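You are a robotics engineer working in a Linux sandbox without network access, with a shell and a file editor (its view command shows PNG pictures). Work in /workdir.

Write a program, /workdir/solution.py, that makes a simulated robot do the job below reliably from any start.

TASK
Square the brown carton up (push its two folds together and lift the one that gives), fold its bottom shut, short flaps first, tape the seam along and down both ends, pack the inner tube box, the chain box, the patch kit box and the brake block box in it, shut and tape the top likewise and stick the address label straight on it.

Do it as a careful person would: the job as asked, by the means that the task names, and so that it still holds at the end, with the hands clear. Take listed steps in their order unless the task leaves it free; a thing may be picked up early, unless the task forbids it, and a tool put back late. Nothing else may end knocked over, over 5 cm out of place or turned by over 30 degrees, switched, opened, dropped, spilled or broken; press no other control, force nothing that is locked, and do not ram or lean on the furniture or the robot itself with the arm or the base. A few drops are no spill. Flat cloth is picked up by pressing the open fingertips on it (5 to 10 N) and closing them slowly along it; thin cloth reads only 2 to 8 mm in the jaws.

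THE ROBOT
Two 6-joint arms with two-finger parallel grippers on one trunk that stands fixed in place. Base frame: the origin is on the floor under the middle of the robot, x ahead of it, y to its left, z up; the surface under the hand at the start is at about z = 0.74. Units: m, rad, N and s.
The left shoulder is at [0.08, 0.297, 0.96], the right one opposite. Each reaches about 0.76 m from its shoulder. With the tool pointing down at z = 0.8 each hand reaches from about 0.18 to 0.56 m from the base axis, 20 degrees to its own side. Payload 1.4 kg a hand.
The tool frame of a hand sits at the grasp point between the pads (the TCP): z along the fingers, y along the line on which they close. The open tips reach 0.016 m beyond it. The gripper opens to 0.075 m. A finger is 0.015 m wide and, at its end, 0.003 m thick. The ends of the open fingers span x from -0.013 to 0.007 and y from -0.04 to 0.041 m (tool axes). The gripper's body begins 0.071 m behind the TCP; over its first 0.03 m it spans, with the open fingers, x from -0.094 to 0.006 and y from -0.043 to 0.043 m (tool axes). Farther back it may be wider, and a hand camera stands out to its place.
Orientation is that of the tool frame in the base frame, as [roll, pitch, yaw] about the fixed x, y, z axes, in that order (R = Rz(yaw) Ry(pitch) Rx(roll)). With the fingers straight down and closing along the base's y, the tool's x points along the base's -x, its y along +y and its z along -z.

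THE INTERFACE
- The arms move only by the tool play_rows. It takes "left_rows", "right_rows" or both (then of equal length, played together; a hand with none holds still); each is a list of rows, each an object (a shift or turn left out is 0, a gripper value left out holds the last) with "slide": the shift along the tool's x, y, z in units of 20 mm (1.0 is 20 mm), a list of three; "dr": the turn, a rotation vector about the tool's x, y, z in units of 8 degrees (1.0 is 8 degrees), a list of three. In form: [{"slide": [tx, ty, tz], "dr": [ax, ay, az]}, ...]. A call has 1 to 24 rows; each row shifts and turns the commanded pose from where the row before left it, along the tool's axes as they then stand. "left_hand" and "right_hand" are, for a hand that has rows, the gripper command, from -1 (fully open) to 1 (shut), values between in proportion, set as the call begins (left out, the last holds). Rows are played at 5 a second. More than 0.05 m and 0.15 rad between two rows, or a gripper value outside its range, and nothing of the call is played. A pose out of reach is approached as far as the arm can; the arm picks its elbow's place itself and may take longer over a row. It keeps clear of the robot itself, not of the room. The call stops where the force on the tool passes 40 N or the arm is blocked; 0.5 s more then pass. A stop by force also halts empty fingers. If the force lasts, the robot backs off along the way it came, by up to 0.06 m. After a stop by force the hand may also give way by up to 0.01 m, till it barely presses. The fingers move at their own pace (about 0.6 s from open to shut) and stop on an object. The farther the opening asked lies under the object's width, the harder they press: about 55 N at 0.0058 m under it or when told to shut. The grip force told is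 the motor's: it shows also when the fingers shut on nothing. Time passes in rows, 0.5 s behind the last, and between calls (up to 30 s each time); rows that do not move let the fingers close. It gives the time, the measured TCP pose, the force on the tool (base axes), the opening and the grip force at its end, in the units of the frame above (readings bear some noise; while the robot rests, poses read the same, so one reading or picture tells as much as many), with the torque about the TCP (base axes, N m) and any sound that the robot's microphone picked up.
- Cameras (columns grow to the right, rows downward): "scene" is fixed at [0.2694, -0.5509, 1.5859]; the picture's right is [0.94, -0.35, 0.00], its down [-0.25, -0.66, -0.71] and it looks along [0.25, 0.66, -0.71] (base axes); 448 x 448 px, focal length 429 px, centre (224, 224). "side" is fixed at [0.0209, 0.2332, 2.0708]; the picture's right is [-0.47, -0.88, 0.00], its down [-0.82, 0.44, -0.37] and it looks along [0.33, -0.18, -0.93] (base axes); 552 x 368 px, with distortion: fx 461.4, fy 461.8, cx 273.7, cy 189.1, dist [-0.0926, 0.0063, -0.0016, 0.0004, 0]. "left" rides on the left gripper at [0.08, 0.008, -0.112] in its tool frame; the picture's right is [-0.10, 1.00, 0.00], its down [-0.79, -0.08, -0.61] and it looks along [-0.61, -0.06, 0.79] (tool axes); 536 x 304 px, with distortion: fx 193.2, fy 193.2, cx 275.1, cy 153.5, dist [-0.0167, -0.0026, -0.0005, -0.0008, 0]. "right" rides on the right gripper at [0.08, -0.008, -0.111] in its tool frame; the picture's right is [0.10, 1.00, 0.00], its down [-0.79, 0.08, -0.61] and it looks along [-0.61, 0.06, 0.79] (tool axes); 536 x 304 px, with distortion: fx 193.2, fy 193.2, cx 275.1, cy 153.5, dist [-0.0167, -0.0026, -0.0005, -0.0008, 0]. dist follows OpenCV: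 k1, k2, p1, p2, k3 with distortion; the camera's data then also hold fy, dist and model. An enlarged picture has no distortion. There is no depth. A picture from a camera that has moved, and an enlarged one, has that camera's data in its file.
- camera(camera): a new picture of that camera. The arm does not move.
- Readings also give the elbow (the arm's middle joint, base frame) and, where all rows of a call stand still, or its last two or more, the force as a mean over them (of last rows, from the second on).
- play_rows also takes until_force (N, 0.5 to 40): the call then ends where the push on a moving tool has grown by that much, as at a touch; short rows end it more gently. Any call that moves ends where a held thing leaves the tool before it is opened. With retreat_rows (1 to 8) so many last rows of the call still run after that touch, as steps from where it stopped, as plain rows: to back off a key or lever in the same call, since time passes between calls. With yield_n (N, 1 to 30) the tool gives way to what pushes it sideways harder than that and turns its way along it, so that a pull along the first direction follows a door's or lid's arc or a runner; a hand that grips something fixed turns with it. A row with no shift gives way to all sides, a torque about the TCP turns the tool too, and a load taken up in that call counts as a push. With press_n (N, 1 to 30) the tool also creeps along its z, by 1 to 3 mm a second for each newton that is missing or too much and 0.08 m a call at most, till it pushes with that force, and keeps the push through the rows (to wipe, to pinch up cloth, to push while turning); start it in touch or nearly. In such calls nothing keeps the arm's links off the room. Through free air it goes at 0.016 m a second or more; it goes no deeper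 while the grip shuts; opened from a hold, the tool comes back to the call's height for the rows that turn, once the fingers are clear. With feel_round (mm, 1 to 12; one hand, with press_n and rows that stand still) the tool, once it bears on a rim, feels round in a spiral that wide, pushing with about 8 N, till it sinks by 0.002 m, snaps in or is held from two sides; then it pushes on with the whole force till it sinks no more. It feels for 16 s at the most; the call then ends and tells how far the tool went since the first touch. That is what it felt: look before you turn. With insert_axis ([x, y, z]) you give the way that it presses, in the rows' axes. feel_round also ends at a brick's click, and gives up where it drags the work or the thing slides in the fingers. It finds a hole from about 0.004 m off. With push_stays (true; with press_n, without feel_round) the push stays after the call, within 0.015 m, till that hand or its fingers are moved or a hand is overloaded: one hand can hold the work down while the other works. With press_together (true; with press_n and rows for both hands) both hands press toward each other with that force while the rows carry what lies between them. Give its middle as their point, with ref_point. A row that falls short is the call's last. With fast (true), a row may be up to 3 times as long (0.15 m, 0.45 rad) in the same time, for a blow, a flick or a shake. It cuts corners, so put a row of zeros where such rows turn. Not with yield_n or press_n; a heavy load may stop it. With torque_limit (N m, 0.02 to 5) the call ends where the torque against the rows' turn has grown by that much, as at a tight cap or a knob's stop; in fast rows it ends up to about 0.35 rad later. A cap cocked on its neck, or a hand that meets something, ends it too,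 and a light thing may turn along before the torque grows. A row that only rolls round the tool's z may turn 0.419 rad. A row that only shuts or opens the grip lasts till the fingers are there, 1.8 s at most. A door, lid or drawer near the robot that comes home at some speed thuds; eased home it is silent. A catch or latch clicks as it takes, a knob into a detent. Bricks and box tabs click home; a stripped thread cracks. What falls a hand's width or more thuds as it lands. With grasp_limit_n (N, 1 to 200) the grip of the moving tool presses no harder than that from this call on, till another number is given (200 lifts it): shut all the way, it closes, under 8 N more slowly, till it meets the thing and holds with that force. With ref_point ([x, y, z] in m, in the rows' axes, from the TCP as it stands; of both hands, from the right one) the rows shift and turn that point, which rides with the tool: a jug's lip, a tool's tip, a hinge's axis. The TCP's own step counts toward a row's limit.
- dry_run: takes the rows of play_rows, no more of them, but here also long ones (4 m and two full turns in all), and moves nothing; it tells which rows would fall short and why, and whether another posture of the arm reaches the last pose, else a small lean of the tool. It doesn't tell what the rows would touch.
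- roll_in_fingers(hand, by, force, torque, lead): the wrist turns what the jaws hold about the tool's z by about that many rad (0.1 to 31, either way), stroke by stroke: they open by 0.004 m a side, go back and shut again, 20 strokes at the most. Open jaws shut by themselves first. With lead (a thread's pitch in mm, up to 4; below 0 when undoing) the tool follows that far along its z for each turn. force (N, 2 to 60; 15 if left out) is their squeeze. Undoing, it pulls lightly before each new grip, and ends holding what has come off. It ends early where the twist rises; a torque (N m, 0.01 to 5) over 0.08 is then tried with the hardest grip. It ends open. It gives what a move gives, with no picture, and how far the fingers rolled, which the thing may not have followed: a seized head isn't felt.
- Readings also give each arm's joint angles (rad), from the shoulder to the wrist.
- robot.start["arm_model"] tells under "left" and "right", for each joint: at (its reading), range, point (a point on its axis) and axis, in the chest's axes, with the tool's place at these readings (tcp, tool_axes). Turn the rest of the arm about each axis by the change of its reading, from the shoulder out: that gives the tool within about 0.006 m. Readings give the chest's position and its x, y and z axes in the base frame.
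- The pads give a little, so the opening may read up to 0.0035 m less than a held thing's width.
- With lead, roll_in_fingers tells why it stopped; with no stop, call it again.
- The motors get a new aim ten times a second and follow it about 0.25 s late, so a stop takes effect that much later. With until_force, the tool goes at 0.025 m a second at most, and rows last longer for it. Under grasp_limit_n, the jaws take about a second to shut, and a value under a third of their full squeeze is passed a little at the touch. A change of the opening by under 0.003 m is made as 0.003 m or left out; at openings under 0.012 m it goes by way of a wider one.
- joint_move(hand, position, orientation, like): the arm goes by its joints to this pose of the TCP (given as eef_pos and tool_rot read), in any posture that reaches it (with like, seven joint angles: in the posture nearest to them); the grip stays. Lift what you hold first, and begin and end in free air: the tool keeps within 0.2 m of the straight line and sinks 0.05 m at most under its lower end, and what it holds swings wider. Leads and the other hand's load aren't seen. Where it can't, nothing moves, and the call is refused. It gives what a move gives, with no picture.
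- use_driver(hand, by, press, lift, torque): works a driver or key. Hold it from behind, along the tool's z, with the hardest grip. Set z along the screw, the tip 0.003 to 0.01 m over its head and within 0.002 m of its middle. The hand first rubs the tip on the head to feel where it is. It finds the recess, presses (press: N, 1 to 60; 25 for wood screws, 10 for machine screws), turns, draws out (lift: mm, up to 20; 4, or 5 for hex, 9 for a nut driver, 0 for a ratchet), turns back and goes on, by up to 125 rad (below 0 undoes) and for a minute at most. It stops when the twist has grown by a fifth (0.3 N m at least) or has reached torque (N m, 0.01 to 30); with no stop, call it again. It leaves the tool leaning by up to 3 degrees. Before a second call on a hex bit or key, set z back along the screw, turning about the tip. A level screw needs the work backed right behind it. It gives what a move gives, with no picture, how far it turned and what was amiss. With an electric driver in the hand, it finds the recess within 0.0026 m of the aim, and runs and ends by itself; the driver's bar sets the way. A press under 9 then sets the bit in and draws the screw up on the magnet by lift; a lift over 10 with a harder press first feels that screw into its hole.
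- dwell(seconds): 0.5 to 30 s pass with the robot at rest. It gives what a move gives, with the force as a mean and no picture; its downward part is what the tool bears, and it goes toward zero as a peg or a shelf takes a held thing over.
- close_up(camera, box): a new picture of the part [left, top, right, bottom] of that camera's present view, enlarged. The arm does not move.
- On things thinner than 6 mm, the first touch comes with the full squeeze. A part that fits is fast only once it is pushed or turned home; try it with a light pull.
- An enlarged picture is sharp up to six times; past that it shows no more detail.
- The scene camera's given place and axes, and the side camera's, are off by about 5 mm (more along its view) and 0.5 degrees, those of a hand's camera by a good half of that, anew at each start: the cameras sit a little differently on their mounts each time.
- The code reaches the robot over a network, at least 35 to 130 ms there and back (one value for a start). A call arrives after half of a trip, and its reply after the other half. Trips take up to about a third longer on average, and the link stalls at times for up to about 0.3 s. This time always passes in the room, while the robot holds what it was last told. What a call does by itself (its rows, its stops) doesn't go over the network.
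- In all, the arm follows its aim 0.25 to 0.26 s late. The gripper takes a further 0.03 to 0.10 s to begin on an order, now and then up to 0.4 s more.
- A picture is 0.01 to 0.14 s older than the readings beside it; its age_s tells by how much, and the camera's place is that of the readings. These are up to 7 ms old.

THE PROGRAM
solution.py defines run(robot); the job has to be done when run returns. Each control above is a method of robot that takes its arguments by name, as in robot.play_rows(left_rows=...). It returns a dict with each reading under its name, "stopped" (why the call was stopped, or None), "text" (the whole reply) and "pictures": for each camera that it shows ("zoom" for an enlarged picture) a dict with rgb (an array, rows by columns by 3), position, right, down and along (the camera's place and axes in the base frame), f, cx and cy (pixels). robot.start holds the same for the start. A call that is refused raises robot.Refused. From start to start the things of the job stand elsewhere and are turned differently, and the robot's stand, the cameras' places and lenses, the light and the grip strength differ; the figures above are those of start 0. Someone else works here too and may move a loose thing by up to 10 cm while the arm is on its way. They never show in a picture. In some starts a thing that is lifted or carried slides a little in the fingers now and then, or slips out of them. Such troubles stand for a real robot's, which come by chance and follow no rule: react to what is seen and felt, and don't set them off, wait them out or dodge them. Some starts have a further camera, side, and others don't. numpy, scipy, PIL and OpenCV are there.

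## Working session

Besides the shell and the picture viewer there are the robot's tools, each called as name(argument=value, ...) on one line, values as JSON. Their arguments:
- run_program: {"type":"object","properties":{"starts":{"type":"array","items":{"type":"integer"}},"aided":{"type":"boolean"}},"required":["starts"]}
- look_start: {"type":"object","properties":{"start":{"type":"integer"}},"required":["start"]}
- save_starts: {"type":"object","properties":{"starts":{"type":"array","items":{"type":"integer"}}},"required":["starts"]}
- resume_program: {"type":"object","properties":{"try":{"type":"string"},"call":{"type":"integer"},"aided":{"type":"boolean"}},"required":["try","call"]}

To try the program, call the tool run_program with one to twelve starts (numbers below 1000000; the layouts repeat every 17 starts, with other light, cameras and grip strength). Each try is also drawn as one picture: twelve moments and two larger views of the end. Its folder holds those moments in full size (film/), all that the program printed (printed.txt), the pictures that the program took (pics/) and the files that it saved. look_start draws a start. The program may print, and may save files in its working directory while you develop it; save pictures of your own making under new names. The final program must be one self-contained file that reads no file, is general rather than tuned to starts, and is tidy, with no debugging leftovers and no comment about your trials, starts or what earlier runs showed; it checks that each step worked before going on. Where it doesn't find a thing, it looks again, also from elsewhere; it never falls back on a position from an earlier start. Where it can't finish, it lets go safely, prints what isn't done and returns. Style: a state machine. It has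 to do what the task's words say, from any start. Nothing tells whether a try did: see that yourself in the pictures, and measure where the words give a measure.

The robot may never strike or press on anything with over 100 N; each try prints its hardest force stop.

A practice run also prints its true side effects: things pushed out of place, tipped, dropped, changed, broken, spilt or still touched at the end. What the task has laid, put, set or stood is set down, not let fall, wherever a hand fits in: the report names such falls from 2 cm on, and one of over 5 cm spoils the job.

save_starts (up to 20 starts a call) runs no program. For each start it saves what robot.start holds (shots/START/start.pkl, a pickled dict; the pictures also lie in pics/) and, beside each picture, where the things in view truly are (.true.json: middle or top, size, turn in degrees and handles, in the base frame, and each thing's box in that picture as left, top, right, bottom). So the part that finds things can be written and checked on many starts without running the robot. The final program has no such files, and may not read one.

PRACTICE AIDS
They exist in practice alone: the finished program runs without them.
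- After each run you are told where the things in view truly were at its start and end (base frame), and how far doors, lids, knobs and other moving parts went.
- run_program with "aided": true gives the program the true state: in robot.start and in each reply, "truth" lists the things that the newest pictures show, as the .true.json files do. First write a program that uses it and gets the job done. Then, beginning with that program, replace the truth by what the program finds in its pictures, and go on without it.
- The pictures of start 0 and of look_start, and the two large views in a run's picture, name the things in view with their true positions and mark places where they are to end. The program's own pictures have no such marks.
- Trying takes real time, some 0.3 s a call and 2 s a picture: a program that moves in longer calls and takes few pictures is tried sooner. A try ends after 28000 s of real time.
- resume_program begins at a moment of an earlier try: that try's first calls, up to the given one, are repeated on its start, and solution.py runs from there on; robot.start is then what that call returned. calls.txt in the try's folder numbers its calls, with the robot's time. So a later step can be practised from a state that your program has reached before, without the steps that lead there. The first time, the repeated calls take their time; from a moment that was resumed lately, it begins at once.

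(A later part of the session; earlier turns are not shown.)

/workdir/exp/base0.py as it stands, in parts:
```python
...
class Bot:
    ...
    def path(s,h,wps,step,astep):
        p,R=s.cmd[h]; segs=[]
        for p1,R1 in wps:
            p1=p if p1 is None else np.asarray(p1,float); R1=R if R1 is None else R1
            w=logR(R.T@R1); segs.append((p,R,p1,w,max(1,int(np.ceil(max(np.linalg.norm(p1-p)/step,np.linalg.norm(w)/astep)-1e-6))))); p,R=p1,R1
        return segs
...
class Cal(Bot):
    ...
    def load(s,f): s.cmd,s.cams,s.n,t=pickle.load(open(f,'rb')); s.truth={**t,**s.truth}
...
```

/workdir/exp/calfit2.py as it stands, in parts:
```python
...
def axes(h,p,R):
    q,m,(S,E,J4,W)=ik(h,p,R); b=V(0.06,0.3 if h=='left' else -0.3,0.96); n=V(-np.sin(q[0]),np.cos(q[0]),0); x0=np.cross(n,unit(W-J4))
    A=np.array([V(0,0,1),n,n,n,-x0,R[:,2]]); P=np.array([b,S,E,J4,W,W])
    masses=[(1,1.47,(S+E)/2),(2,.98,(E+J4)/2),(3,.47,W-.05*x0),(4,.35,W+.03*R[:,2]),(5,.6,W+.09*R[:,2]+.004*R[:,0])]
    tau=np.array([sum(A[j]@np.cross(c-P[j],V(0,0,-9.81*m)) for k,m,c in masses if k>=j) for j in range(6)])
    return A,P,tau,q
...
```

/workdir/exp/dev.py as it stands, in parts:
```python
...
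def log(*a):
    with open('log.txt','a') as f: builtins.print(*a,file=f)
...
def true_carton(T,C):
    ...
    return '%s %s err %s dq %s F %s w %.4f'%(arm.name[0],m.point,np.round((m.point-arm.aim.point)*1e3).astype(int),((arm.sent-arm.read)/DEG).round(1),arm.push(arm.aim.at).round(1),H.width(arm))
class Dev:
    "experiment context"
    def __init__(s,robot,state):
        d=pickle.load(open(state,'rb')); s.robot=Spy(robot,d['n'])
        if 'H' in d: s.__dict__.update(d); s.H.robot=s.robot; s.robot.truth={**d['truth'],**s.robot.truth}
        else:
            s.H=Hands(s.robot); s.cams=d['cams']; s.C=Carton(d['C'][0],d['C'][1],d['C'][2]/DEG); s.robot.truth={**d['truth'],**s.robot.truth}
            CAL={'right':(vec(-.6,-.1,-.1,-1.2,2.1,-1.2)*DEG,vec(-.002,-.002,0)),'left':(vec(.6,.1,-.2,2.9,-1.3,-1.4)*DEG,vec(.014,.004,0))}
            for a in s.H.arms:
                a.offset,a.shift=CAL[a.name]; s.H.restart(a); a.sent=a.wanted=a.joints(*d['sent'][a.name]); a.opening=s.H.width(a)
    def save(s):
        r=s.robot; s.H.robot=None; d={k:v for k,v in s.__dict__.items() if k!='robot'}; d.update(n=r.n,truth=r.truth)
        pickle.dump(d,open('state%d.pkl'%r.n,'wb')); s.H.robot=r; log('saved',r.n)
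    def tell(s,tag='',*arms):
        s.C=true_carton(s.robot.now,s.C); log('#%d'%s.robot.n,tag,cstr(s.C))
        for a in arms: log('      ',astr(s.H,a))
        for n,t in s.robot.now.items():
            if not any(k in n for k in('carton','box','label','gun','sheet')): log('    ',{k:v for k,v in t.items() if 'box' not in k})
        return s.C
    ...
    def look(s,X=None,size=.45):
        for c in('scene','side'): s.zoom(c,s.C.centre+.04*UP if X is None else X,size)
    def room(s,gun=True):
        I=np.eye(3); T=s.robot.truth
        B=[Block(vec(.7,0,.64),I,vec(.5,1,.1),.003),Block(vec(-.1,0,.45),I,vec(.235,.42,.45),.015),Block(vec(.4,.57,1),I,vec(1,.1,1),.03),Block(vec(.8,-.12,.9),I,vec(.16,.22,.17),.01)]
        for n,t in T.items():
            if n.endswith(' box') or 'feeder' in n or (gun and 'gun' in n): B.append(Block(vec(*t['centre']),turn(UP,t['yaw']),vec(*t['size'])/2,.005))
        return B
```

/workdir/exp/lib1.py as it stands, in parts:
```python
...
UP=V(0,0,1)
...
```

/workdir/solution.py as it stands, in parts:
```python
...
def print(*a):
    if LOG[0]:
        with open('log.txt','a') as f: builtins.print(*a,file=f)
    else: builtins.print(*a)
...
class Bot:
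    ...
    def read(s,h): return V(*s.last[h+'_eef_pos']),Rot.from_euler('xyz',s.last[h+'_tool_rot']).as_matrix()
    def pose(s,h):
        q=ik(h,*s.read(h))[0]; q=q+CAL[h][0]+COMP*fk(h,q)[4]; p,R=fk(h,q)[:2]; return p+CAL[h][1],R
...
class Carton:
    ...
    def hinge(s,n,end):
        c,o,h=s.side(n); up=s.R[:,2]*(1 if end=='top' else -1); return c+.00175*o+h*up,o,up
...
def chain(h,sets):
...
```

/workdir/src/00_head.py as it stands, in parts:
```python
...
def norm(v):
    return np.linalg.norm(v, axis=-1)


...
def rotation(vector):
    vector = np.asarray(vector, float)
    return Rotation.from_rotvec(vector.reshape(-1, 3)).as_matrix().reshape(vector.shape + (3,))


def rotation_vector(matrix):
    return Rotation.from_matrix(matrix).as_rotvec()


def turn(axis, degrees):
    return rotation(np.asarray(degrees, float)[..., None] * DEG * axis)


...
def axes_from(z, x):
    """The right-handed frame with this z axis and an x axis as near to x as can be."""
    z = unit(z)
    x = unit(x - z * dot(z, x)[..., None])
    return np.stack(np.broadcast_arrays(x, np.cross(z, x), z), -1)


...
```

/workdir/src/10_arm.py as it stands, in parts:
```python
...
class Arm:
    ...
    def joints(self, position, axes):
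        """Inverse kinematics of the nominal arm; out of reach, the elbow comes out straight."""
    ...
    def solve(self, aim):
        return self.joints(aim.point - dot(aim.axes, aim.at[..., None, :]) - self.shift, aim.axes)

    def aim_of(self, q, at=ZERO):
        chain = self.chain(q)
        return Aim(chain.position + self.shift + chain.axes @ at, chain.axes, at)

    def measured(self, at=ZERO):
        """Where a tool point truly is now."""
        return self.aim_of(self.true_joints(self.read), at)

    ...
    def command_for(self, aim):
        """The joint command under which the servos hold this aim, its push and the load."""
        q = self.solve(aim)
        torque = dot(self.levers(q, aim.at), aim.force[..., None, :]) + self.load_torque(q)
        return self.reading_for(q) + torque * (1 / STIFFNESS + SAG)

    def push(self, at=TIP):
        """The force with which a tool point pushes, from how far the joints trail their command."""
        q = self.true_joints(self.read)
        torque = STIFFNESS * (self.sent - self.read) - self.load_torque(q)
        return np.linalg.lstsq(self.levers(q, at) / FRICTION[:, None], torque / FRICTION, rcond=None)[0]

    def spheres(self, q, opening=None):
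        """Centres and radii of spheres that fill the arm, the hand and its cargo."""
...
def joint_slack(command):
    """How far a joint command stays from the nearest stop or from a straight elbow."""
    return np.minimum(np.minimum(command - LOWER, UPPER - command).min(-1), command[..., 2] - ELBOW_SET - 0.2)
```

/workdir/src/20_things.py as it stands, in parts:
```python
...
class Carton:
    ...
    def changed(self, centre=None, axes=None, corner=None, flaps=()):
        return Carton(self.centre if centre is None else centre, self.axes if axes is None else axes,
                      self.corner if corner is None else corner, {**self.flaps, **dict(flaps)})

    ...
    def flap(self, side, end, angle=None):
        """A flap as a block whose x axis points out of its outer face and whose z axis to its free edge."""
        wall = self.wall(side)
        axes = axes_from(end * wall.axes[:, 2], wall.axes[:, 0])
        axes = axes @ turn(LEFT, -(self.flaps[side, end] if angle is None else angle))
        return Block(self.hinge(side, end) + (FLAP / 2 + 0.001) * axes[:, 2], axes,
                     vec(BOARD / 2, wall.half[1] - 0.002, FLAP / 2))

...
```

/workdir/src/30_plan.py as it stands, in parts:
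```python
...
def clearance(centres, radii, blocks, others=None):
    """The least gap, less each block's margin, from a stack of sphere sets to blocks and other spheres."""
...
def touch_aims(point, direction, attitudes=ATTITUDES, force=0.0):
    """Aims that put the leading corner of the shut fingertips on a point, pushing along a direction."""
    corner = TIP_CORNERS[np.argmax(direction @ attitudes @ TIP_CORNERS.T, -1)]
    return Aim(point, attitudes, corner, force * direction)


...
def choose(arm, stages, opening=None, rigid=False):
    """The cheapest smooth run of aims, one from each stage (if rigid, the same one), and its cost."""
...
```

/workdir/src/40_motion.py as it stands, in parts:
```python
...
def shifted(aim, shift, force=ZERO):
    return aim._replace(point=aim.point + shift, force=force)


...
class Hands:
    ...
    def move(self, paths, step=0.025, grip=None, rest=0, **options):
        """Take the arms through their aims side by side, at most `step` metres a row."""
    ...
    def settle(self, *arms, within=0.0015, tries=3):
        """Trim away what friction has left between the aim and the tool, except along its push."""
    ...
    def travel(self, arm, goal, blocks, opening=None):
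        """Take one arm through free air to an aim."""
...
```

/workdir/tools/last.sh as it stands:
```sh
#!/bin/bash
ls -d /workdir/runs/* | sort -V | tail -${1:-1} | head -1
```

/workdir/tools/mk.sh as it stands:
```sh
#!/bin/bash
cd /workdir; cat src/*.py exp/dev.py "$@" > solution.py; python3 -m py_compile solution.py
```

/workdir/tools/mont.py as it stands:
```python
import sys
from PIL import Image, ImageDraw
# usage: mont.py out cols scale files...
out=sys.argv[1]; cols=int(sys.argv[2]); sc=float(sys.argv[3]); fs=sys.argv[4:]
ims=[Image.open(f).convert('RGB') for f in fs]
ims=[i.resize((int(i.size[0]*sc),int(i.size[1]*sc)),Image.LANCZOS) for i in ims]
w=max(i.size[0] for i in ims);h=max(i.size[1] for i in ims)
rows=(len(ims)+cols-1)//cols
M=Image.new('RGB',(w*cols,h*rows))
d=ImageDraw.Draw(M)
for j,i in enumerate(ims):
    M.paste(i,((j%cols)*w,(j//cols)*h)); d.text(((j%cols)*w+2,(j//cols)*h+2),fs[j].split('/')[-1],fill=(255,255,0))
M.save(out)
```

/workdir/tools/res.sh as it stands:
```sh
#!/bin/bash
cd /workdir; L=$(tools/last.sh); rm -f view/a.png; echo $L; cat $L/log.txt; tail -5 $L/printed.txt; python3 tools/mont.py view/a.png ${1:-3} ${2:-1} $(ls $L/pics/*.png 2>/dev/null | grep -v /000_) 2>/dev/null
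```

View /workdir/view/a.png

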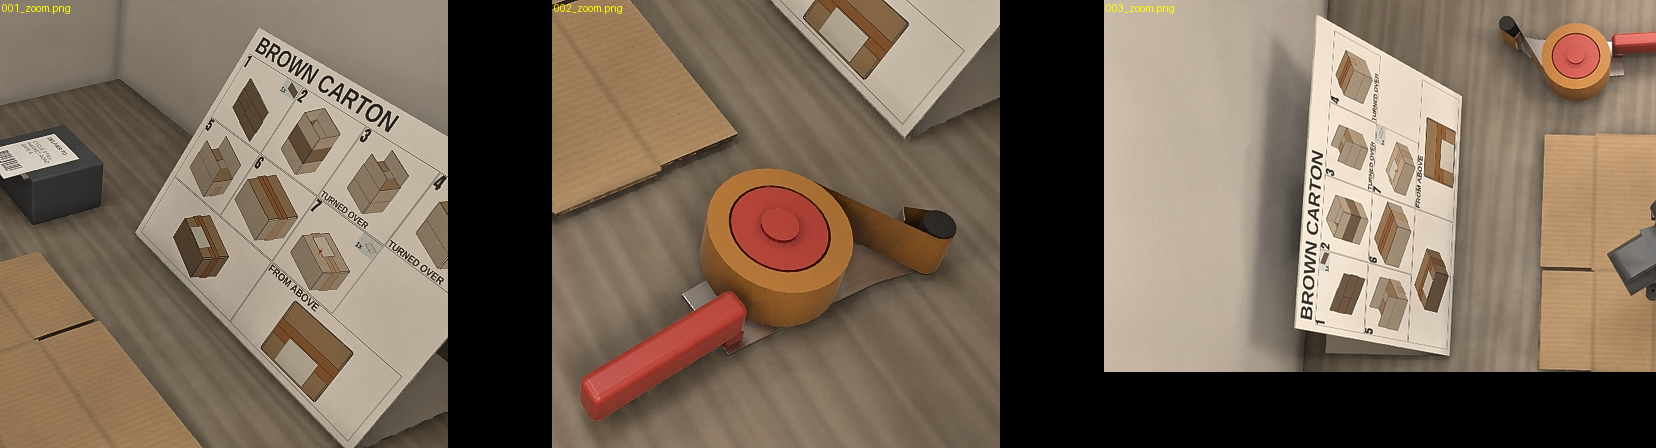

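```bash
cd /workdir; cat > tools/mock.py <<'E'
"runs solution.py against an ideal robot without physics: tools/mock.py state.pkl|start"
import sys,os,pickle,time; sys.path.insert(0,'/workdir')
import solution as S
from solution import *
import __main__
arg=sys.argv[1]
if arg.isdigit(): st=pickle.load(open('/workdir/shots/%s/start.pkl'%arg,'rb'))
else:
    d=load_state(os.path.abspath(arg)); st=d['last'] if 'last' in d else d['H'].reply
os.chdir('/tmp'); open('log.txt','w')
class R:
    class Refused(Exception): pass
    def __init__(s):
        s.start=s.last=dict(st); s.rows=0; s.calls=0
        s.pose={h:(np.array(st[h+'_eef_pos']),Rotation.from_euler('xyz',st[h+'_tool_rot']).as_matrix()) for h in('left','right')}
        if not arg.isdigit():
            if 'sent' in d: s.pose=dict(d['sent'])
            else: s.pose={a.name:a.chain(a.sent)[:2] for a in d['H'].arms}
    def play_rows(s,**k):
        r=dict(s.last); r['stopped']=None; r['text']=''; s.calls+=1; s.rows+=max(len(k.get(h+'_rows',[])) for h in s.pose)
        for h in s.pose:
            p,A=s.pose[h]
            for w in k.get(h+'_rows',[]):
                assert norm(vec(*w['slide']))*.02<=.05 and norm(vec(*w['dr']))*8*DEG<=.15,w
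                p=p+A@vec(*w['slide'])*.02; A=A@rotation(vec(*w['dr'])*8*DEG)
            s.pose[h]=p,A; r[h+'_eef_pos']=p; r[h+'_tool_rot']=Rotation.from_matrix(A).as_euler('xyz')
            if h+'_hand' in k: r[h+'_gripper_width']=(1-k[h+'_hand'])/2*.075
        s.last=r; return r
    def dwell(s,**k): return s.last
for n in('look','zoom','save'): setattr(Dev,n,lambda *a,**k:None)
S.log=print; S.MOCK=True
r=R(); t=time.time(); run(r); print('mock ok: %d calls %d rows ~%.0f s, cpu %.1f'%(r.calls,r.rows,r.rows*.2+r.calls*.7,time.time()-t))
E
python3 - <<'E'
import re
s=open('/workdir/exp/dev.py').read()
s=s.replace("class Dev:","""MOCK=False
class Unp(pickle.Unpickler):
    def find_class(s,m,n):
        return globals()[n] if n in globals() and not m.startswith(('numpy','scipy','builtins','collections')) else super().find_class(m,n)
def plain(o):
    "strip our classes, so that pickle need not import this module"
    t=type(o)
    if t.__name__ in globals() and globals()[t.__name__] is t and t.__module__==plain.__module__:
        return ('#',t.__name__,plain(tuple(o)) if isinstance(o,tuple) else plain(o.__dict__))
    if t is dict: return {k:plain(v) for k,v in o.items()}
    if t in(list,tuple): return t(plain(v) for v in o)
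    return o
def rich(o):
    t=type(o)
    if t is tuple and len(o)==3 and isinstance(o[0],str) and o[0]=='#':
        c=globals()[o[1]]
        if issubclass(c,tuple): return c(*rich(o[2]))
        x=c.__new__(c); x.__dict__.update(rich(o[2]))
        if o[1]=='Hands': x.arms=(x.left,x.right)
        return x
    if t is dict: return {k:rich(v) for k,v in o.items()}
    if t in(list,tuple): return t(rich(v) for v in o)
    return o
def load_state(f): return rich(pickle.load(open(f,'rb')))
class Dev:""")
s=s.replace("d=pickle.load(open(state,'rb')); s.robot","d=load_state(state); s.robot").replace("pickle.dump(d,open","pickle.dump(plain(d),open")
open('/workdir/exp/dev.py','w').write(s)
E
cat > exp/e14.py <<'E'
def fold_plan(D,arm,C,side,end,angles,r=.055,others=None,also=(),slide=(0,)):
    stages=[]
    for i,a in enumerate(angles):
        c=C.changed(flaps={(k,end):max(a,0) for k in (side,)+tuple(also)})
        f=C.flap(side,end,a); n=f.axes[:,0]
        p=C.hinge(side,end)+r*f.axes[:,2]+n*BOARD/2
        att=ATTITUDES[-ATTITUDES[:,:,2]@n>.35]
        aims=touch_aims(p,-n,att,.0)
        blocks=D.room()+[b._replace(margin=.004) for b in c.blocks()[:4]]+[c.flap(k,end)._replace(margin=-.002 if k==side else .004) for k in range(4)]
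        stages.append(Stage(aims,blocks,.3*(1+att[:,:,2]@n),None if others is None else others[i]))
    return choose(arm,stages,0)
def run(robot):
    D=Dev(robot,'/workdir/runs/041_start14/state93.pkl'); H=D.H; L,R=H.arms
    C=D.tell('start',L,R)
    angles=[-20,0,20,40,60,75,90,105,120,135]
    pl,cl=fold_plan(D,L,C,0,BOTTOM,angles,also=(2,))
    pr,cr=fold_plan(D,R,C,2,BOTTOM,angles,also=(0,),others=[L.spheres(L.solve(a),0) for a in pl])
    log('cost',cl,cr)
    if MOCK:
        for a,b in zip(pl,pr): log((L.solve(a)/DEG).round(),a.axes[:,2].round(2),(R.solve(b)/DEG).round(),b.axes[:,2].round(2))
    B=D.room()+C.blocks()
    H.travel(L,pl[0],B); H.travel(R,pr[0],B); H.settle(L,R); D.tell('ready',L,R); D.save()
    for top in(4,6,7,9):
        H.move({L:pl[1:top+1],R:pr[1:top+1]},step=.012); D.tell('at %d'%angles[top],L,R)
        if top in(6,9): D.look()
        H.move({L:pl[top-1::-1],R:pr[top-1::-1]},step=.02); D.tell('free')
    D.look(); D.save()
E
tools/mk.sh exp/e14.py; python3 tools/mock.py runs/041_start14/state93.pkl
```

```text
#93 start [ 0.389 -0.066  0.871] yaw 128 z [ 0.  0. -1.] th 77 
       l [0.312 0.066 0.901] err [0 0 0] dq [ 0.1 -0.1 -0.3  1.2 -0.4  1. ] F [-0.9  3.8  1.5] w 0.0000
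       r [ 0.455 -0.202  0.911] err [0 0 0] dq [-0.2  0.2  0.1  0.5 -0.6 -0.8] F [-0.3 -1.3  0. ] w 0.0000
cost 4.277100690481531 55.98043441514399
[-38. -13. 126.  24. -18.  -2.] [ 0.32 -0.63 -0.71] [ -2.  31.  79.  66.  60. -65.] [ 0.06  0.86 -0.5 ]
[-40.  -9. 123.  24. -16.  -3.] [ 0.32 -0.63 -0.71] [  0.  28.  83.  62.  60. -61.] [ 0.06  0.86 -0.5 ]
[-42.  -5. 120.  23. -15.  -4.] [ 0.32 -0.63 -0.71] [  4.  25.  84.  57.  59. -54.] [ 0.06  0.86 -0.5 ]
[-43.  -2. 119.  20. -15.  -5.] [ 0.32 -0.63 -0.71] [ 11.  25.  80.  59.  43. -47.] [ 0.07  0.7  -0.71]
[-44.   4. 114.  19. -13.  -6.] [ 0.32 -0.63 -0.71] [ 19.  31.  69.  69.  28. -48.] [ 0.    0.5  -0.87]
[-45.   5. 115.  16. -13.  -6.] [ 0.32 -0.63 -0.71] [ 20.  31.  73.  65.  28. -47.] [ 0.    0.5  -0.87]
[-45.   7. 117.  13. -13.  -7.] [ 0.32 -0.63 -0.71] [ 21.  30.  78.  61.  28. -46.] [ 0.    0.5  -0.87]
[-47.  17. 100.  33.  -6.  -9.] [ 0.25 -0.43 -0.87] [ 21.  30.  80.  58.  28. -47.] [ 0.    0.5  -0.87]
[-47.  17. 104.  30.  -6.  -9.] [ 0.25 -0.43 -0.87] [ 20.  31.  82.  56.  28. -47.] [ 0.    0.5  -0.87]
[-48.  29.  86.  50.  -3.  -9.] [ 0.13 -0.22 -0.97] [ 22.  20. 101.  34.  18. -34.] [ 0.25  0.43 -0.87]
#99 ready [ 0.389 -0.066  0.871] yaw 128 z [ 0.  0. -1.] th 77 
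       l [0.313 0.037 0.969] err [ 1 -4  0] dq [-0. -0.  0. -0.  0. -0.] F [ 0. -0. -0.] w 0.0000
       r [ 0.461 -0.174  0.966] err [-4 -1 -4] dq [-0.  0.  0. -0. -0. -0.] F [ 0.  0. -0.] w 0.0000
#100 at 60 [ 0.389 -0.066  0.871] yaw 128 z [ 0.  0. -1.] th 77 
       l [ 0.345 -0.023  0.949] err [ 4 -4  1] dq [-0.  0. -0.  0. -0. -0.] F [-0.  0.  0.] w 0.0000
       r [ 0.435 -0.115  0.945] err [-2 -3 -2] dq [ 0.  0.  0. -0. -0.  0.] F [ 0.  0. -0.] w 0.0000
#101 free [ 0.389 -0.066  0.871] yaw 128 z [ 0.  0. -1.] th 77 
#102 at 90 [ 0.389 -0.066  0.871] yaw 128 z [ 0.  0. -1.] th 77 
       l [ 0.347 -0.028  0.919] err [ 2 -1 -1] dq [ 0.  0.  0. -0. -0. -0.] F [ 0. -0. -0.] w 0.0000
       r [ 0.437 -0.105  0.921] err [3 0 1] dq [ 0.  0. -0. -0. -0.  0.] F [ 0.  0. -0.] w 0.0000
#103 free [ 0.389 -0.066  0.871] yaw 128 z [ 0.  0. -1.] th 77 
#104 at 105 [ 0.389 -0.066  0.871] yaw 128 z [ 0.  0. -1.] th 77 
       l [ 0.342 -0.023  0.904] err [-1  3 -2] dq [ 0. -0.  0. -0. -0.  0.] F [-0. -0.  0.] w 0.0000
       r [ 0.438 -0.107  0.903] err [ 4 -1 -3] dq [-0.  0.  0. -0. -0.  0.] F [ 0.  0. -0.] w 0.0000
#105 free [ 0.389 -0.066  0.871] yaw 128 z [ 0.  0. -1.] th 77 
#107 at 135 [ 0.389 -0.066  0.871] yaw 128 z [ 0.  0. -1.] th 77 
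       l [ 0.337 -0.01   0.879] err [-1  4 -1] dq [ 0.  0. -0.  0. -0. -0.] F [-0. -0.  0.] w 0.0000
       r [ 0.443 -0.118  0.882] err [3 0 1] dq [ 0.  0. -0. -0. -0.  0.] F [ 0.  0. -0.] w 0.0000
#108 free [ 0.389 -0.066  0.871] yaw 128 z [ 0.  0. -1.] th 77 
mock ok: 15 calls 170 rows ~44 s, cpu 0.8
```

resume_program(try="041_start14", call=93, aided=true)

```text
start 14: the program ran to its end; ended at 216 s after 18 calls; force stops 0; side effects: none; picture: runs/043_start14/film.png
truly, at the start (base frame, m): brown carton middle [0.4, -0.04, 0.742], turned -90.0 degrees; inner tube box middle [0.32, 0.155, 0.761], turned 2.0 degrees; brown carton inside top [0.355, -0.04, 0.823], turned -90.0 degrees; chain box middle [0.298, 0.248, 0.755], turned 59.0 degrees; patch kit box middle [0.45, 0.15, 0.752], turned -93.0 degrees; brake block box middle [0.423, 0.265, 0.755], turned -76.0 degrees; address label middle [0.575, 0.19, 0.815], turned -90.0 degrees; brown carton left bottom flap middle [0.313, -0.01, 0.748], turned to 0.0 degrees (shut 90.0, open 0.0); brown carton front bottom flap middle [0.309, -0.04, 0.742], turned to 0.0 degrees (shut 90.0, open 0.0); brown carton back bottom flap middle [0.309, -0.2, 0.751], turned to 0.0 degrees (shut 90.0, open 0.0); brown carton left wall middle [0.4, -0.01, 0.748], turned to 2.0 degrees (shut 90.0, open 0.0); brown carton right bottom flap middle [0.312, -0.23, 0.745], turned to -0.0 degrees (shut 90.0, open 0.0); brown carton back wall middle [0.4, -0.2, 0.751], turned to 178.0 degrees (shut 90.0, open 0.0); brown carton right wall middle [0.4, -0.23, 0.745], turned to 2.0 degrees (shut 90.0, open 0.0); brown carton left top flap middle [0.487, -0.01, 0.748], turned to 0.0 degrees (shut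 90.0, open 0.0); brown carton front top flap middle [0.491, -0.04, 0.742], turned to 0.0 degrees (shut 90.0, open 0.0)
truly, at the end (base frame, m): brown carton middle [0.459, -0.15, 0.871], turned 37.0 degrees; inner tube box middle [0.32, 0.155, 0.761], turned 2.0 degrees; brown carton inside top [0.41, -0.085, 0.916], turned 37.0 degrees; chain box middle [0.298, 0.248, 0.755], turned 59.0 degrees; patch kit box middle [0.45, 0.15, 0.752], turned -93.0 degrees; brake block box middle [0.423, 0.265, 0.755], turned -76.0 degrees; address label middle [0.575, 0.19, 0.815], turned -90.0 degrees; brown carton front bottom flap middle [0.458, -0.149, 0.963], turned to 1.4 degrees (shut 90.0, open 0.0); brown carton left bottom flap middle [0.386, -0.136, 0.959], turned to -0.5 degrees (shut 90.0, open 0.0); brown carton left wall middle [0.387, -0.137, 0.871], turned to 39.6 degrees (shut 90.0, open 0.0); brown carton front top flap middle [0.459, -0.15, 0.78], turned to 1.1 degrees (shut 90.0, open 0.0); brown carton back bottom flap middle [0.494, 0.008, 0.963], turned to 1.4 degrees (shut 90.0, open 0.0); brown carton left top flap middle [0.386, -0.136, 0.784], turned to -0.6 degrees (shut 90.0, open 0.0); brown carton right bottom flap middle [0.567, -0.005, 0.959], turned to -1.3 degrees (shut 90.0, open 0.0); brown carton back wall middle [0.494, 0.008, 0.871], turned to 140.4 degrees (shut 90.0, open 0.0); brown carton right wall middle [0.566, -0.005, 0.871], turned to 39.6 degrees (shut 90.0, open 0.0)
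truly, parts that move: brown carton left bottom flap turns from 90 (shut) to 0 (open) degrees: 0 at the start, -2.3 to 1 on the way, -0.5 at the end; brown carton front bottom flap turns from 90 (shut) to 0 (open) degrees: 0 at the start, -0.1 to 3.8 on the way, 1.4 at the end; brown carton back bottom flap turns from 90 (shut) to 0 (open) degrees: 0 at the start, -0.5 to 5 on the way, 1.4 at the end; brown carton left wall turns from 90 (shut) to 0 (open) degrees: 2 at the start, 2 to 85.8 on the way, 39.6 at the end; brown carton right bottom flap turns from 90 (shut) to 0 (open) degrees: -0 at the start, -3.6 to 2.1 on the way, -1.3 at the end; brown carton back wall turns from 90 (shut) to 0 (open) degrees: 178 at the start, 94.2 to 178 on the way, 140.4 at the end; brown carton right wall turns from 90 (shut) to 0 (open) degrees: 2 at the start, 2 to 85.8 on the way, 39.6 at the end; brown carton left top flap turns from 90 (shut) to 0 (open) degrees: 0 at the start, -0.6 to 0 on the way, -0.6 at the end
```

```bash
cd /workdir; tools/res.sh 3 .8
```

```text
/workdir/runs/043_start14
#93 start [ 0.389 -0.066  0.871] yaw 128 z [ 0.  0. -1.] th 77 
       l [0.312 0.066 0.901] err [0 0 0] dq [ 0.1 -0.1 -0.2  1.1 -0.3  0.9] F [-0.9  3.2  1.3] w 0.0000
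       r [ 0.455 -0.202  0.911] err [0 0 0] dq [-0.2  0.3  0.   0.6 -0.6 -0.8] F [-0.3 -1.4  0.2] w 0.0000
cost 4.277100690481531 55.98043441514399
#96 ready [ 0.389 -0.066  0.871] yaw 128 z [ 0.  0. -1.] th 77 
       l [0.312 0.042 0.969] err [-1  0  0] dq [ 0.3 -0.  -0.4  0.9  0.1  0.6] F [-1.2  3.3  3.3] w 0.0000
       r [ 0.467 -0.173  0.969] err [1 0 0] dq [-0.3 -0.3  0.4 -0.5  1.1 -1.5] F [ 0.7 -1.7  2.6] w 0.0000
saved 96
#97 at 60 [ 0.379 -0.067  0.872] yaw 178 z [-0.  0. -1.] th 29 B2=2
       l [ 0.338 -0.018  0.945] err [-3  2 -2] dq [ 0.   0.2 -0.3 -1.5  0.7 -0.8] F [ 1.4 -1.4 -1. ] w 0.0000
       r [ 0.44  -0.112  0.948] err [3 0 1] dq [ 0.1  0.1  0.2  1.2 -0.6 -0.5] F [-0.6 -0.2 -2.1] w 0.0000
#98 free [ 0.366 -0.035  0.871] yaw 171 z [-0.  0. -1.] th 57 
#99 at 90 [ 0.385 -0.06   0.871] yaw -170 z [-0.  0. -1.] th 21 
       l [ 0.342 -0.026  0.919] err [-3  1 -1] dq [ 0.1  0.4  0.  -1.3  0.5 -0.7] F [ 1.7 -2.3 -2.9] w 0.0000
       r [ 0.438 -0.105  0.92 ] err [5 0 0] dq [ 0.3 -0.4  0.5 -0.2 -0.5  0.6] F [-0.1  0.2 -0.8] w 0.0000
#102 free [ 0.416 -0.062  0.871] yaw -165 z [-0. -0. -1.] th 52 
#103 at 105 [ 0.42  -0.049  0.871] yaw -130 z [-0. -0. -1.] th 21 B0=-2 B1=5 B2=-3 B3=4
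       l [ 0.351 -0.033  0.91 ] err [ 7 -7  5] dq [ 0.1  0.5 -0.3  3.4 -0.  -0.8] F [-1.3  1.4 -0.9] w 0.0000
       r [ 0.439 -0.106  0.905] err [ 4  0 -1] dq [ 0.   0.2  0.1  0.2 -0.3 -0.5] F [ 0.1  0.2 -1.7] w 0.0000
#104 free [ 0.455 -0.064  0.871] yaw -144 z [-0. -0. -1.] th 53 
#106 at 135 [ 0.442 -0.044  0.871] yaw -125 z [-0.01  0.   -1.  ] th 3 B0=-2 B1=3 B2=-3 B3=3
       l [ 0.362 -0.032  0.897] err [ 24 -18  16] dq [-0.   1.5  0.8  6.  -1.3  0.9] F [ -2.3   0.6 -10.5] w 0.0000
       r [ 0.45  -0.12   0.885] err [10 -2  5] dq [ 0.7 -0.1  0.6  0.5 -0.2  0.7] F [ 0.   1.2 -3.1] w 0.0000
#109 free [ 0.476 -0.071  0.871] yaw -143 z [-0. -0. -1.] th 40 
saved 111
```

View /workdir/view/a.png

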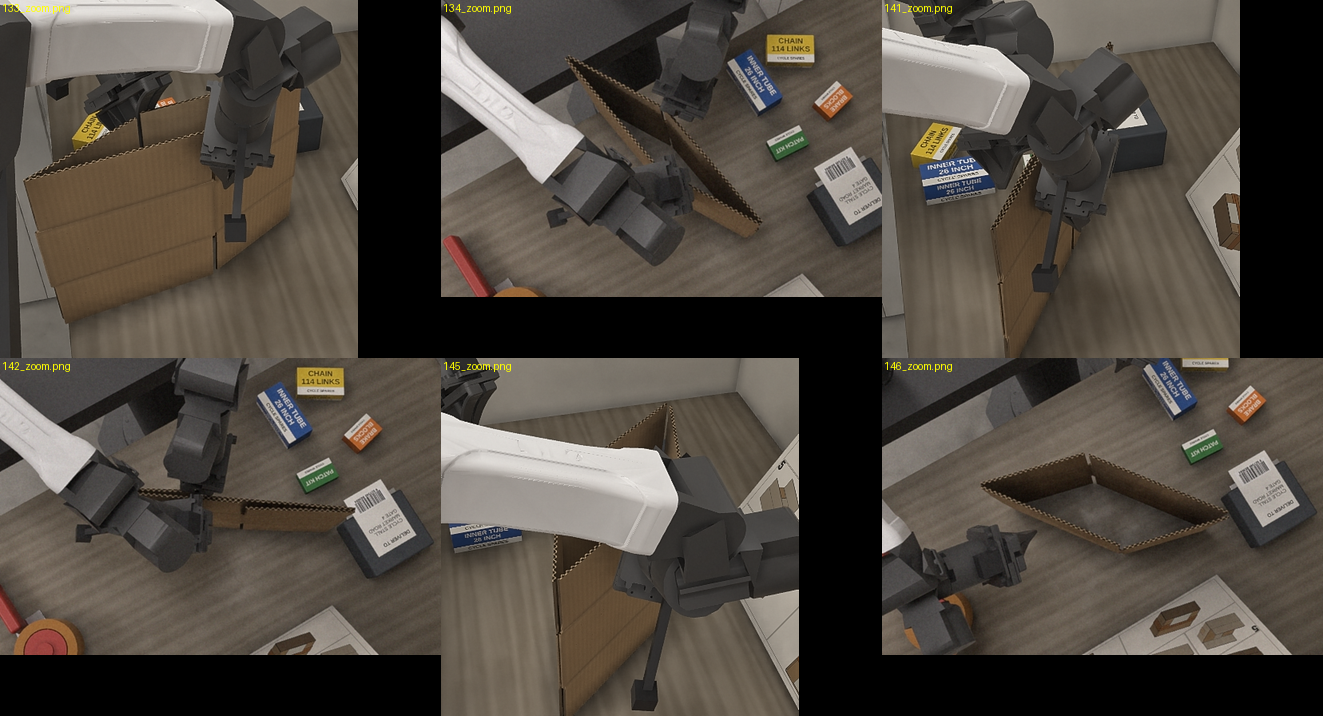

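```bash
cd /workdir; cat >> exp/dev.py <<'E'
def poke(n,t,roll,pit=0):
    "tool leaning t from the wall plane into horizontal direction n; roll 0: camera toward the wall, 180: outward"
    z=n*np.sin(t*DEG)-UP*np.cos(t*DEG); return turn(n,pit)@axes_from(z,n*np.cos(t*DEG)+UP*np.sin(t*DEG))@turn(UP,roll)
def touch(p,n,A,F=0): return Aim(p,A,TIP_CORNERS[np.argmax(n@A@TIP_CORNERS.T)],F*n)
def inflap(C,side,end,arm):
    f=C.flap(side,end); return np.round((arm.measured(arm.aim.at).point-C.hinge(side,end))@f.axes*1e3).astype(int)
E
cat > exp/e15.py <<'E'
def run(robot):
    D=Dev(robot,'/workdir/runs/043_start14/state96.pkl'); H=D.H; L,R=H.arms
    for t,rl,rr in((45,0,0),(70,0,0),(40,70,-70),(40,-70,70),(25,0,0)):
        C=D.tell('--- %s'%((t,rl,rr),)); u=C.axes[:,0]
        def aim(arm,d):
            s=0 if arm is L else 2; n=-u*arm.side
            return touch(C.hinge(s,BOTTOM)+.062*UP+n*(d-.002),n,poke(n,t,rl if arm is L else rr))
        sl=[joint_slack(a.command_for(aim(a,d))) for a in(L,R) for d in(-.02,.02)]; log(np.array(sl))
        if min(sl)<.03: continue
        try:
            for a in(L,R): H.travel(a,aim(a,-.02),D.room()[:3]+C.blocks())
        except Trouble as e: log(e); continue
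        H.move({a:aim(a,-.004) for a in(L,R)},step=.006); H.settle(L,R)
        for d in(0,.004,.008,.012,.016,.022,.03):
            H.move({a:aim(a,d) for a in(L,R)},step=.003); c=D.tell('d %g'%d); log('      ',inflap(c,0,BOTTOM,L),inflap(c,2,BOTTOM,R))
            if c.corner<66: break
        H.move({a:aim(a,-.025) for a in(L,R)},step=.01)
    D.tell('end')
E
tools/mk.sh exp/e15.py; python3 tools/mock.py runs/043_start14/state96.pkl | grep -v "^#.* d \|^     "
```

```text
#96 --- (45, 0, 0) [ 0.389 -0.066  0.871] yaw 128 z [ 0.  0. -1.] th 77 
[-0.978 -0.992 -0.686 -0.664]
#96 --- (70, 0, 0) [ 0.389 -0.066  0.871] yaw 128 z [ 0.  0. -1.] th 77 
[-1.014 -1.022 -0.999 -0.974]
#96 --- (40, 70, -70) [ 0.389 -0.066  0.871] yaw 128 z [ 0.  0. -1.] th 77 
[ 0.404  0.368 -0.612 -0.588]
#96 --- (40, -70, 70) [ 0.389 -0.066  0.871] yaw 128 z [ 0.  0. -1.] th 77 
[ 0.19   0.179 -0.72  -0.398]
#96 --- (25, 0, 0) [ 0.389 -0.066  0.871] yaw 128 z [ 0.  0. -1.] th 77 
[-0.974 -0.987 -0.518 -0.511]
#96 end [ 0.389 -0.066  0.871] yaw 128 z [ 0.  0. -1.] th 77 
mock ok: 0 calls 0 rows ~0 s, cpu 0.0
```

```bash
cd /workdir; python3 - <<'E'
s=open('/workdir/exp/dev.py').read()
s=s.replace("""        d=load_state(state); s.robot""","""        d=load_state(state) if state else dict(n=0,truth={},cams=robot.start['pictures'],C=(vec(.4,-.12,.746),np.array([[0,0,1.],[1,0,0],[0,1,0]]),2*DEG)); s.robot""")
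s=s.replace("a.sent=a.wanted=a.joints(*d['sent'][a.name]);","a.sent=a.wanted=a.joints(*d['sent'][a.name]) if state else a.read;")
open('/workdir/exp/dev.py','w').write(s)
E
cat > exp/e16.py <<'E'
def run(robot):
    D=Dev(robot,None); H=D.H; L,R=H.arms
    sgn=1
    for op in(0,.04):
      for az,lean in[(0,0),(0,30),(45,45),(70,50),(90,60),(90,45),(90,25),(105,45),(120,45),(135,40),(135,20),(180,10),(180,20),(180,30),(180,38)] if op==0 else[(180,30),(180,15),(0,0),(0,30),(90,10),(90,30),(90,55)]:
        C=D.tell() if 0 else (true_carton(D.robot.now,D.C) if not MOCK else D.C); D.C=C
        nt=turn(UP,az)@turn(LEFT,lean)@UP
        A0=axes_from(-UP,AHEAD)@axes_from(nt,turn(UP,az+90)@AHEAD).T
        p=C.centre*vec(1,1,0)+vec(0,.03,.7525)
        aims=touch_aims(p,-UP,turn(UP,np.arange(0,360,10))@A0); aims=aims._replace(at=aims.at+np.sign(aims.at)*vec(0,op/2,0))
        (a,),cost=choose(L,[Stage(aims,D.room()[:3])],op)
        if cost>UNFIT: log('skip',az,lean); continue
        H.travel(L,shifted(a,.03*UP),D.room()[:3],op); H.move({L:shifted(a,-.003*UP)},step=.01); H.move({L:shifted(a,-.003*UP,-5*UP)})
        out=[]
        for d in(AHEAD,-AHEAD,LEFT,-LEFT):
            c0=D.C=true_carton(D.robot.now,D.C) if not MOCK else D.C; m0=L.measured(a.at).point
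            H.move({L:shifted(L.aim,.02*d,-5*UP)},step=.005)
            c1=true_carton(D.robot.now,D.C) if not MOCK else D.C; m1=L.measured(a.at).point
            out.append('%d/%d (%.0fN)'%((c1.centre+c1.axes@c0.axes.T@(m0-c0.centre)-m0)@d*1e3,(m1-m0)@d*1e3,-L.push(a.at)[2]))
        log('open',op,'az',az,'lean',lean,'z %.4f'%m1[2],*out)
        H.move({L:shifted(L.aim,.04*UP)})
E
tools/mk.sh exp/e16.py; python3 tools/mock.py 14 | tail -8
```

```text
open 0 az 90 lean 25 z 0.7348 0/20 (0N) 0/13 (0N) 0/19 (0N) 0/14 (0N)
open 0 az 105 lean 45 z 0.7280 0/19 (0N) 0/13 (0N) 0/19 (0N) 0/15 (0N)
open 0 az 120 lean 45 z 0.7271 0/19 (0N) 0/13 (0N) 0/19 (-0N) 0/16 (0N)
open 0 az 135 lean 40 z 0.7277 0/20 (-0N) 0/13 (0N) 0/18 (0N) 0/15 (0N)
open 0 az 135 lean 20 z 0.7343 0/20 (0N) 0/12 (0N) 0/18 (0N) 0/13 (0N)
open 0 az 180 lean 10 z 0.7375 0/18 (0N) 0/17 (0N) 0/20 (0N) 0/14 (0N)
open 0 az 180 lean 20 z 0.7352 0/18 (0N) 0/17 (0N) 0/20 (0N) 0/14 (0N)
open 0 az 180 lean 30 z 0.7326 0/19 (-0N) 0/19 (0N) 0/20 (0N) 0/14 (0N)Traceback (most recent call last):
  File "/workdir/tools/mock.py", line 32, in <module>
    r=R(); t=time.time(); run(r); print('mock ok: %d calls %d rows ~%.0f s, cpu %.1f'%(r.calls,r.rows,r.rows*.2+r.calls*.7,time.time()-t))
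                          ~~~^^^
  File "/workdir/solution.py", line 648, in run
    H.travel(L,shifted(a,.03*UP),D.room()[:3],op); H.move({L:shifted(a,-.003*UP)},step=.01); H.move({L:shifted(a,-.003*UP,-5*UP)})
    ~~~~~~~~^^^^^^^^^^^^^^^^^^^^^^^^^^^^^^^^^^^^^
  File "/workdir/solution.py", line 516, in travel
    for stop in find_route(arm, q, arm.solve(goal), blocks, self.spheres_of_other(arm)):
                ~~~~~~~~~~^^^^^^^^^^^^^^^^^^^^^^^^^^^^^^^^^^^^^^^^^^^^^^^^^^^^^^^^^^^^^
  File "/workdir/solution.py", line 398, in find_route
    raise Trouble(f'the {arm.name} arm has no free way')
solution.Trouble: the left arm has no free way
```

run_program(starts=[14], aided=true)

```text
start 14: the program crashed; ended at 4 s after 1 calls; force stops 0; side effects: none; picture: runs/044_start14/film.png
truly, at the start (base frame, m): brown carton middle [0.4, -0.04, 0.742], turned -90.0 degrees; inner tube box middle [0.32, 0.155, 0.761], turned 2.0 degrees; brown carton inside top [0.355, -0.04, 0.823], turned -90.0 degrees; chain box middle [0.298, 0.248, 0.755], turned 59.0 degrees; patch kit box middle [0.45, 0.15, 0.752], turned -93.0 degrees; brake block box middle [0.423, 0.265, 0.755], turned -76.0 degrees; address label middle [0.575, 0.19, 0.815], turned -90.0 degrees; brown carton left bottom flap middle [0.313, -0.01, 0.748], turned to 0.0 degrees (shut 90.0, open 0.0); brown carton front bottom flap middle [0.309, -0.04, 0.742], turned to 0.0 degrees (shut 90.0, open 0.0); brown carton back bottom flap middle [0.309, -0.2, 0.751], turned to 0.0 degrees (shut 90.0, open 0.0); brown carton left wall middle [0.4, -0.01, 0.748], turned to 2.0 degrees (shut 90.0, open 0.0); brown carton right bottom flap middle [0.312, -0.23, 0.745], turned to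 -0.0 degrees (shut 90.0, open 0.0); brown carton back wall middle [0.4, -0.2, 0.751], turned to 178.0 degrees (shut 90.0, open 0.0); brown carton right wall middle [0.4, -0.23, 0.745], turned to 2.0 degrees (shut 90.0, open 0.0); brown carton left top flap middle [0.487, -0.01, 0.748], turned to 0.0 degrees (shut 90.0, open 0.0); brown carton front top flap middle [0.491, -0.04, 0.742], turned to 0.0 degrees (shut 90.0, open 0.0)
truly, at the end (base frame, m): brown carton middle [0.4, -0.04, 0.742], turned -90.0 degrees; inner tube box middle [0.32, 0.155, 0.761], turned 2.0 degrees; brown carton inside top [0.355, -0.04, 0.823], turned -90.0 degrees; chain box middle [0.298, 0.248, 0.755], turned 59.0 degrees; patch kit box middle [0.45, 0.15, 0.752], turned -93.0 degrees; brake block box middle [0.423, 0.265, 0.755], turned -76.0 degrees; address label middle [0.575, 0.19, 0.815], turned -90.0 degrees; brown carton left wall middle [0.4, -0.01, 0.748], turned to 2.0 degrees (shut 90.0, open 0.0); brown carton left top flap middle [0.487, -0.01, 0.748], turned to 0.0 degrees (shut 90.0, open 0.0); brown carton front top flap middle [0.491, -0.04, 0.742], turned to 0.0 degrees (shut 90.0, open 0.0); brown carton left bottom flap middle [0.313, -0.01, 0.748], turned to 0.0 degrees (shut 90.0, open 0.0); brown carton front bottom flap middle [0.309, -0.04, 0.742], turned to 0.0 degrees (shut 90.0, open 0.0); brown carton back wall middle [0.4, -0.2, 0.751], turned to 178.0 degrees (shut 90.0, open 0.0); brown carton back top flap middle [0.491, -0.2, 0.751], turned to 0.0 degrees (shut 90.0, open 0.0); brown carton right wall middle [0.4, -0.23, 0.745], turned to 2.0 degrees (shut 90.0, open 0.0); brown carton right top flap middle [0.487, -0.23, 0.745], turned to -0.0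 degrees (shut 90.0, open 0.0)
truly, parts that move: brown carton left bottom flap turns from 90 (shut) to 0 (open) degrees: 0 at the start, 0 to 0 on the way, 0 at the end; brown carton front bottom flap turns from 90 (shut) to 0 (open) degrees: 0 at the start, 0 to 0 on the way, 0 at the end; brown carton back bottom flap turns from 90 (shut) to 0 (open) degrees: 0 at the start, 0 to 0 on the way, 0 at the end; brown carton left wall turns from 90 (shut) to 0 (open) degrees: 2 at the start, 2 to 2 on the way, 2 at the end; brown carton right bottom flap turns from 90 (shut) to 0 (open) degrees: -0 at the start, -0 to -0 on the way, -0 at the end; brown carton back wall turns from 90 (shut) to 0 (open) degrees: 178 at the start, 178 to 178 on the way, 178 at the end; brown carton right wall turns from 90 (shut) to 0 (open) degrees: 2 at the start, 2 to 2 on the way, 2 at the end; brown carton left top flap turns from 90 (shut) to 0 (open) degrees: 0 at the start, 0 to 0 on the way, 0 at the end
Traceback (most recent call last):
  File "solution.py", line 648, in run
    H.travel(L,shifted(a,.03*UP),D.room()[:3],op); H.move({L:shifted(a,-.003*UP)},step=.01); H.move({L:shifted(a,-.003*UP,-5*UP)})
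    ~~~~~~~~^^^^^^^^^^^^^^^^^^^^^^^^^^^^^^^^^^^^^
  File "solution.py", line 520, in travel
    self.move({arm: path[:-1] + [goal]}, step=0.04, grip=None if opening is None else {arm: opening})
    ~~~~~~~~~^^^^^^^^^^^^^^^^^^^^^^^^^^^^^^^^^^^^^^^^^^^^^^^^^^^^^^^^^^^^^^^^^^^^^^^^^^^^^^^^^^^^^^^^
  File "solution.py", line 489, in move
    raise Trouble(f'a move was cut short: {fault}')
<run_path>.Trouble: a move was cut short: out of reach
```

```bash
cd /workdir; tools/res.sh
```

```text
/workdir/runs/044_start14
   #1 None ['left hand out of reach, approached as far as the arm can: row 16 (row 16: the arm would meet the other arm; short by 0.026 m and 0.035 rad)']
    self.move({arm: path[:-1] + [goal]}, step=0.04, grip=None if opening is None else {arm: opening})
    ~~~~~~~~~^^^^^^^^^^^^^^^^^^^^^^^^^^^^^^^^^^^^^^^^^^^^^^^^^^^^^^^^^^^^^^^^^^^^^^^^^^^^^^^^^^^^^^^^
  File "solution.py", line 489, in move
    raise Trouble(f'a move was cut short: {fault}')
<run_path>.Trouble: a move was cut short: out of reach
```

```bash
cd /workdir; python3 - <<'E'
s=open('exp/e16.py').read()
s=s.replace("    sgn=1\n","""    rng=np.random.default_rng(1); data=[]
    def probe(N,body):
      k=0
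      while k<N:
        q=LOWER+(UPPER-LOWER)*rng.random(6)
        if joint_slack(q)<.1 or not -1.9<q[0]<.5 or q[1:4].sum()<1: continue
        c,r=L.spheres(q); c=c-L.shift; o=R.spheres(R.read)
        g=clearance(c,r,[],(o[0]-R.shift,o[1]))+ARM_MARGIN; gb=clearance(c,r,[D.room()[1]])
        if (c[:,2]-r).min()<.74 or norm(L.joints(*L.chain(q)[:2])-q)>.01: continue
        if (g<.08 or not -.06<gb<.06) if body else (gb<.05 or not -.02<g<.05): continue
        k+=1; a,b=L.chain(L.sent),L.chain(q)
        if not MOCK: data.append((q,R.read,robot.dry_run(left_rows=[{'slide':((b.position-a.position)@a.axes/.02).tolist(),'dr':(rotation_vector(a.axes.T@b.axes)/8/DEG).tolist()}])['text']))
    probe(120,0)
    H.travel(R,R.aim_of(vec(-40,0,100,75,0,0)*DEG),D.room()[:3])
    probe(120,1); pickle.dump(data,open('dry.pkl','wb'))
""")
open('exp/e16.py','w').write(s)
E
tools/mk.sh exp/e16.py; python3 tools/mock.py 14 | tail -8
```

```text
open 0.04 az 180 lean 30 z 0.7335 0/18 (-0N) 0/17 (-0N) 0/20 (0N) 0/14 (-0N)
open 0.04 az 180 lean 15 z 0.7371 0/14 (0N) 0/16 (0N) 0/22 (0N) 0/18 (0N)
open 0.04 az 0 lean 0 z 0.7379 0/20 (0N) 0/14 (0N) 0/21 (0N) 0/16 (0N)
open 0.04 az 0 lean 30 z 0.7367 0/19 (0N) 0/13 (0N) 0/18 (0N) 0/13 (0N)
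open 0.04 az 90 lean 10 z 0.7382 0/16 (0N) 0/12 (0N) 0/19 (0N) 0/13 (0N)
open 0.04 az 90 lean 30 z 0.7350 0/18 (0N) 0/13 (0N) 0/19 (0N) 0/14 (0N)
open 0.04 az 90 lean 55 z 0.7294 0/18 (0N) 0/14 (0N) 0/19 (-0N) 0/18 (0N)
mock ok: 182 calls 860 rows ~299 s, cpu 2.6
```

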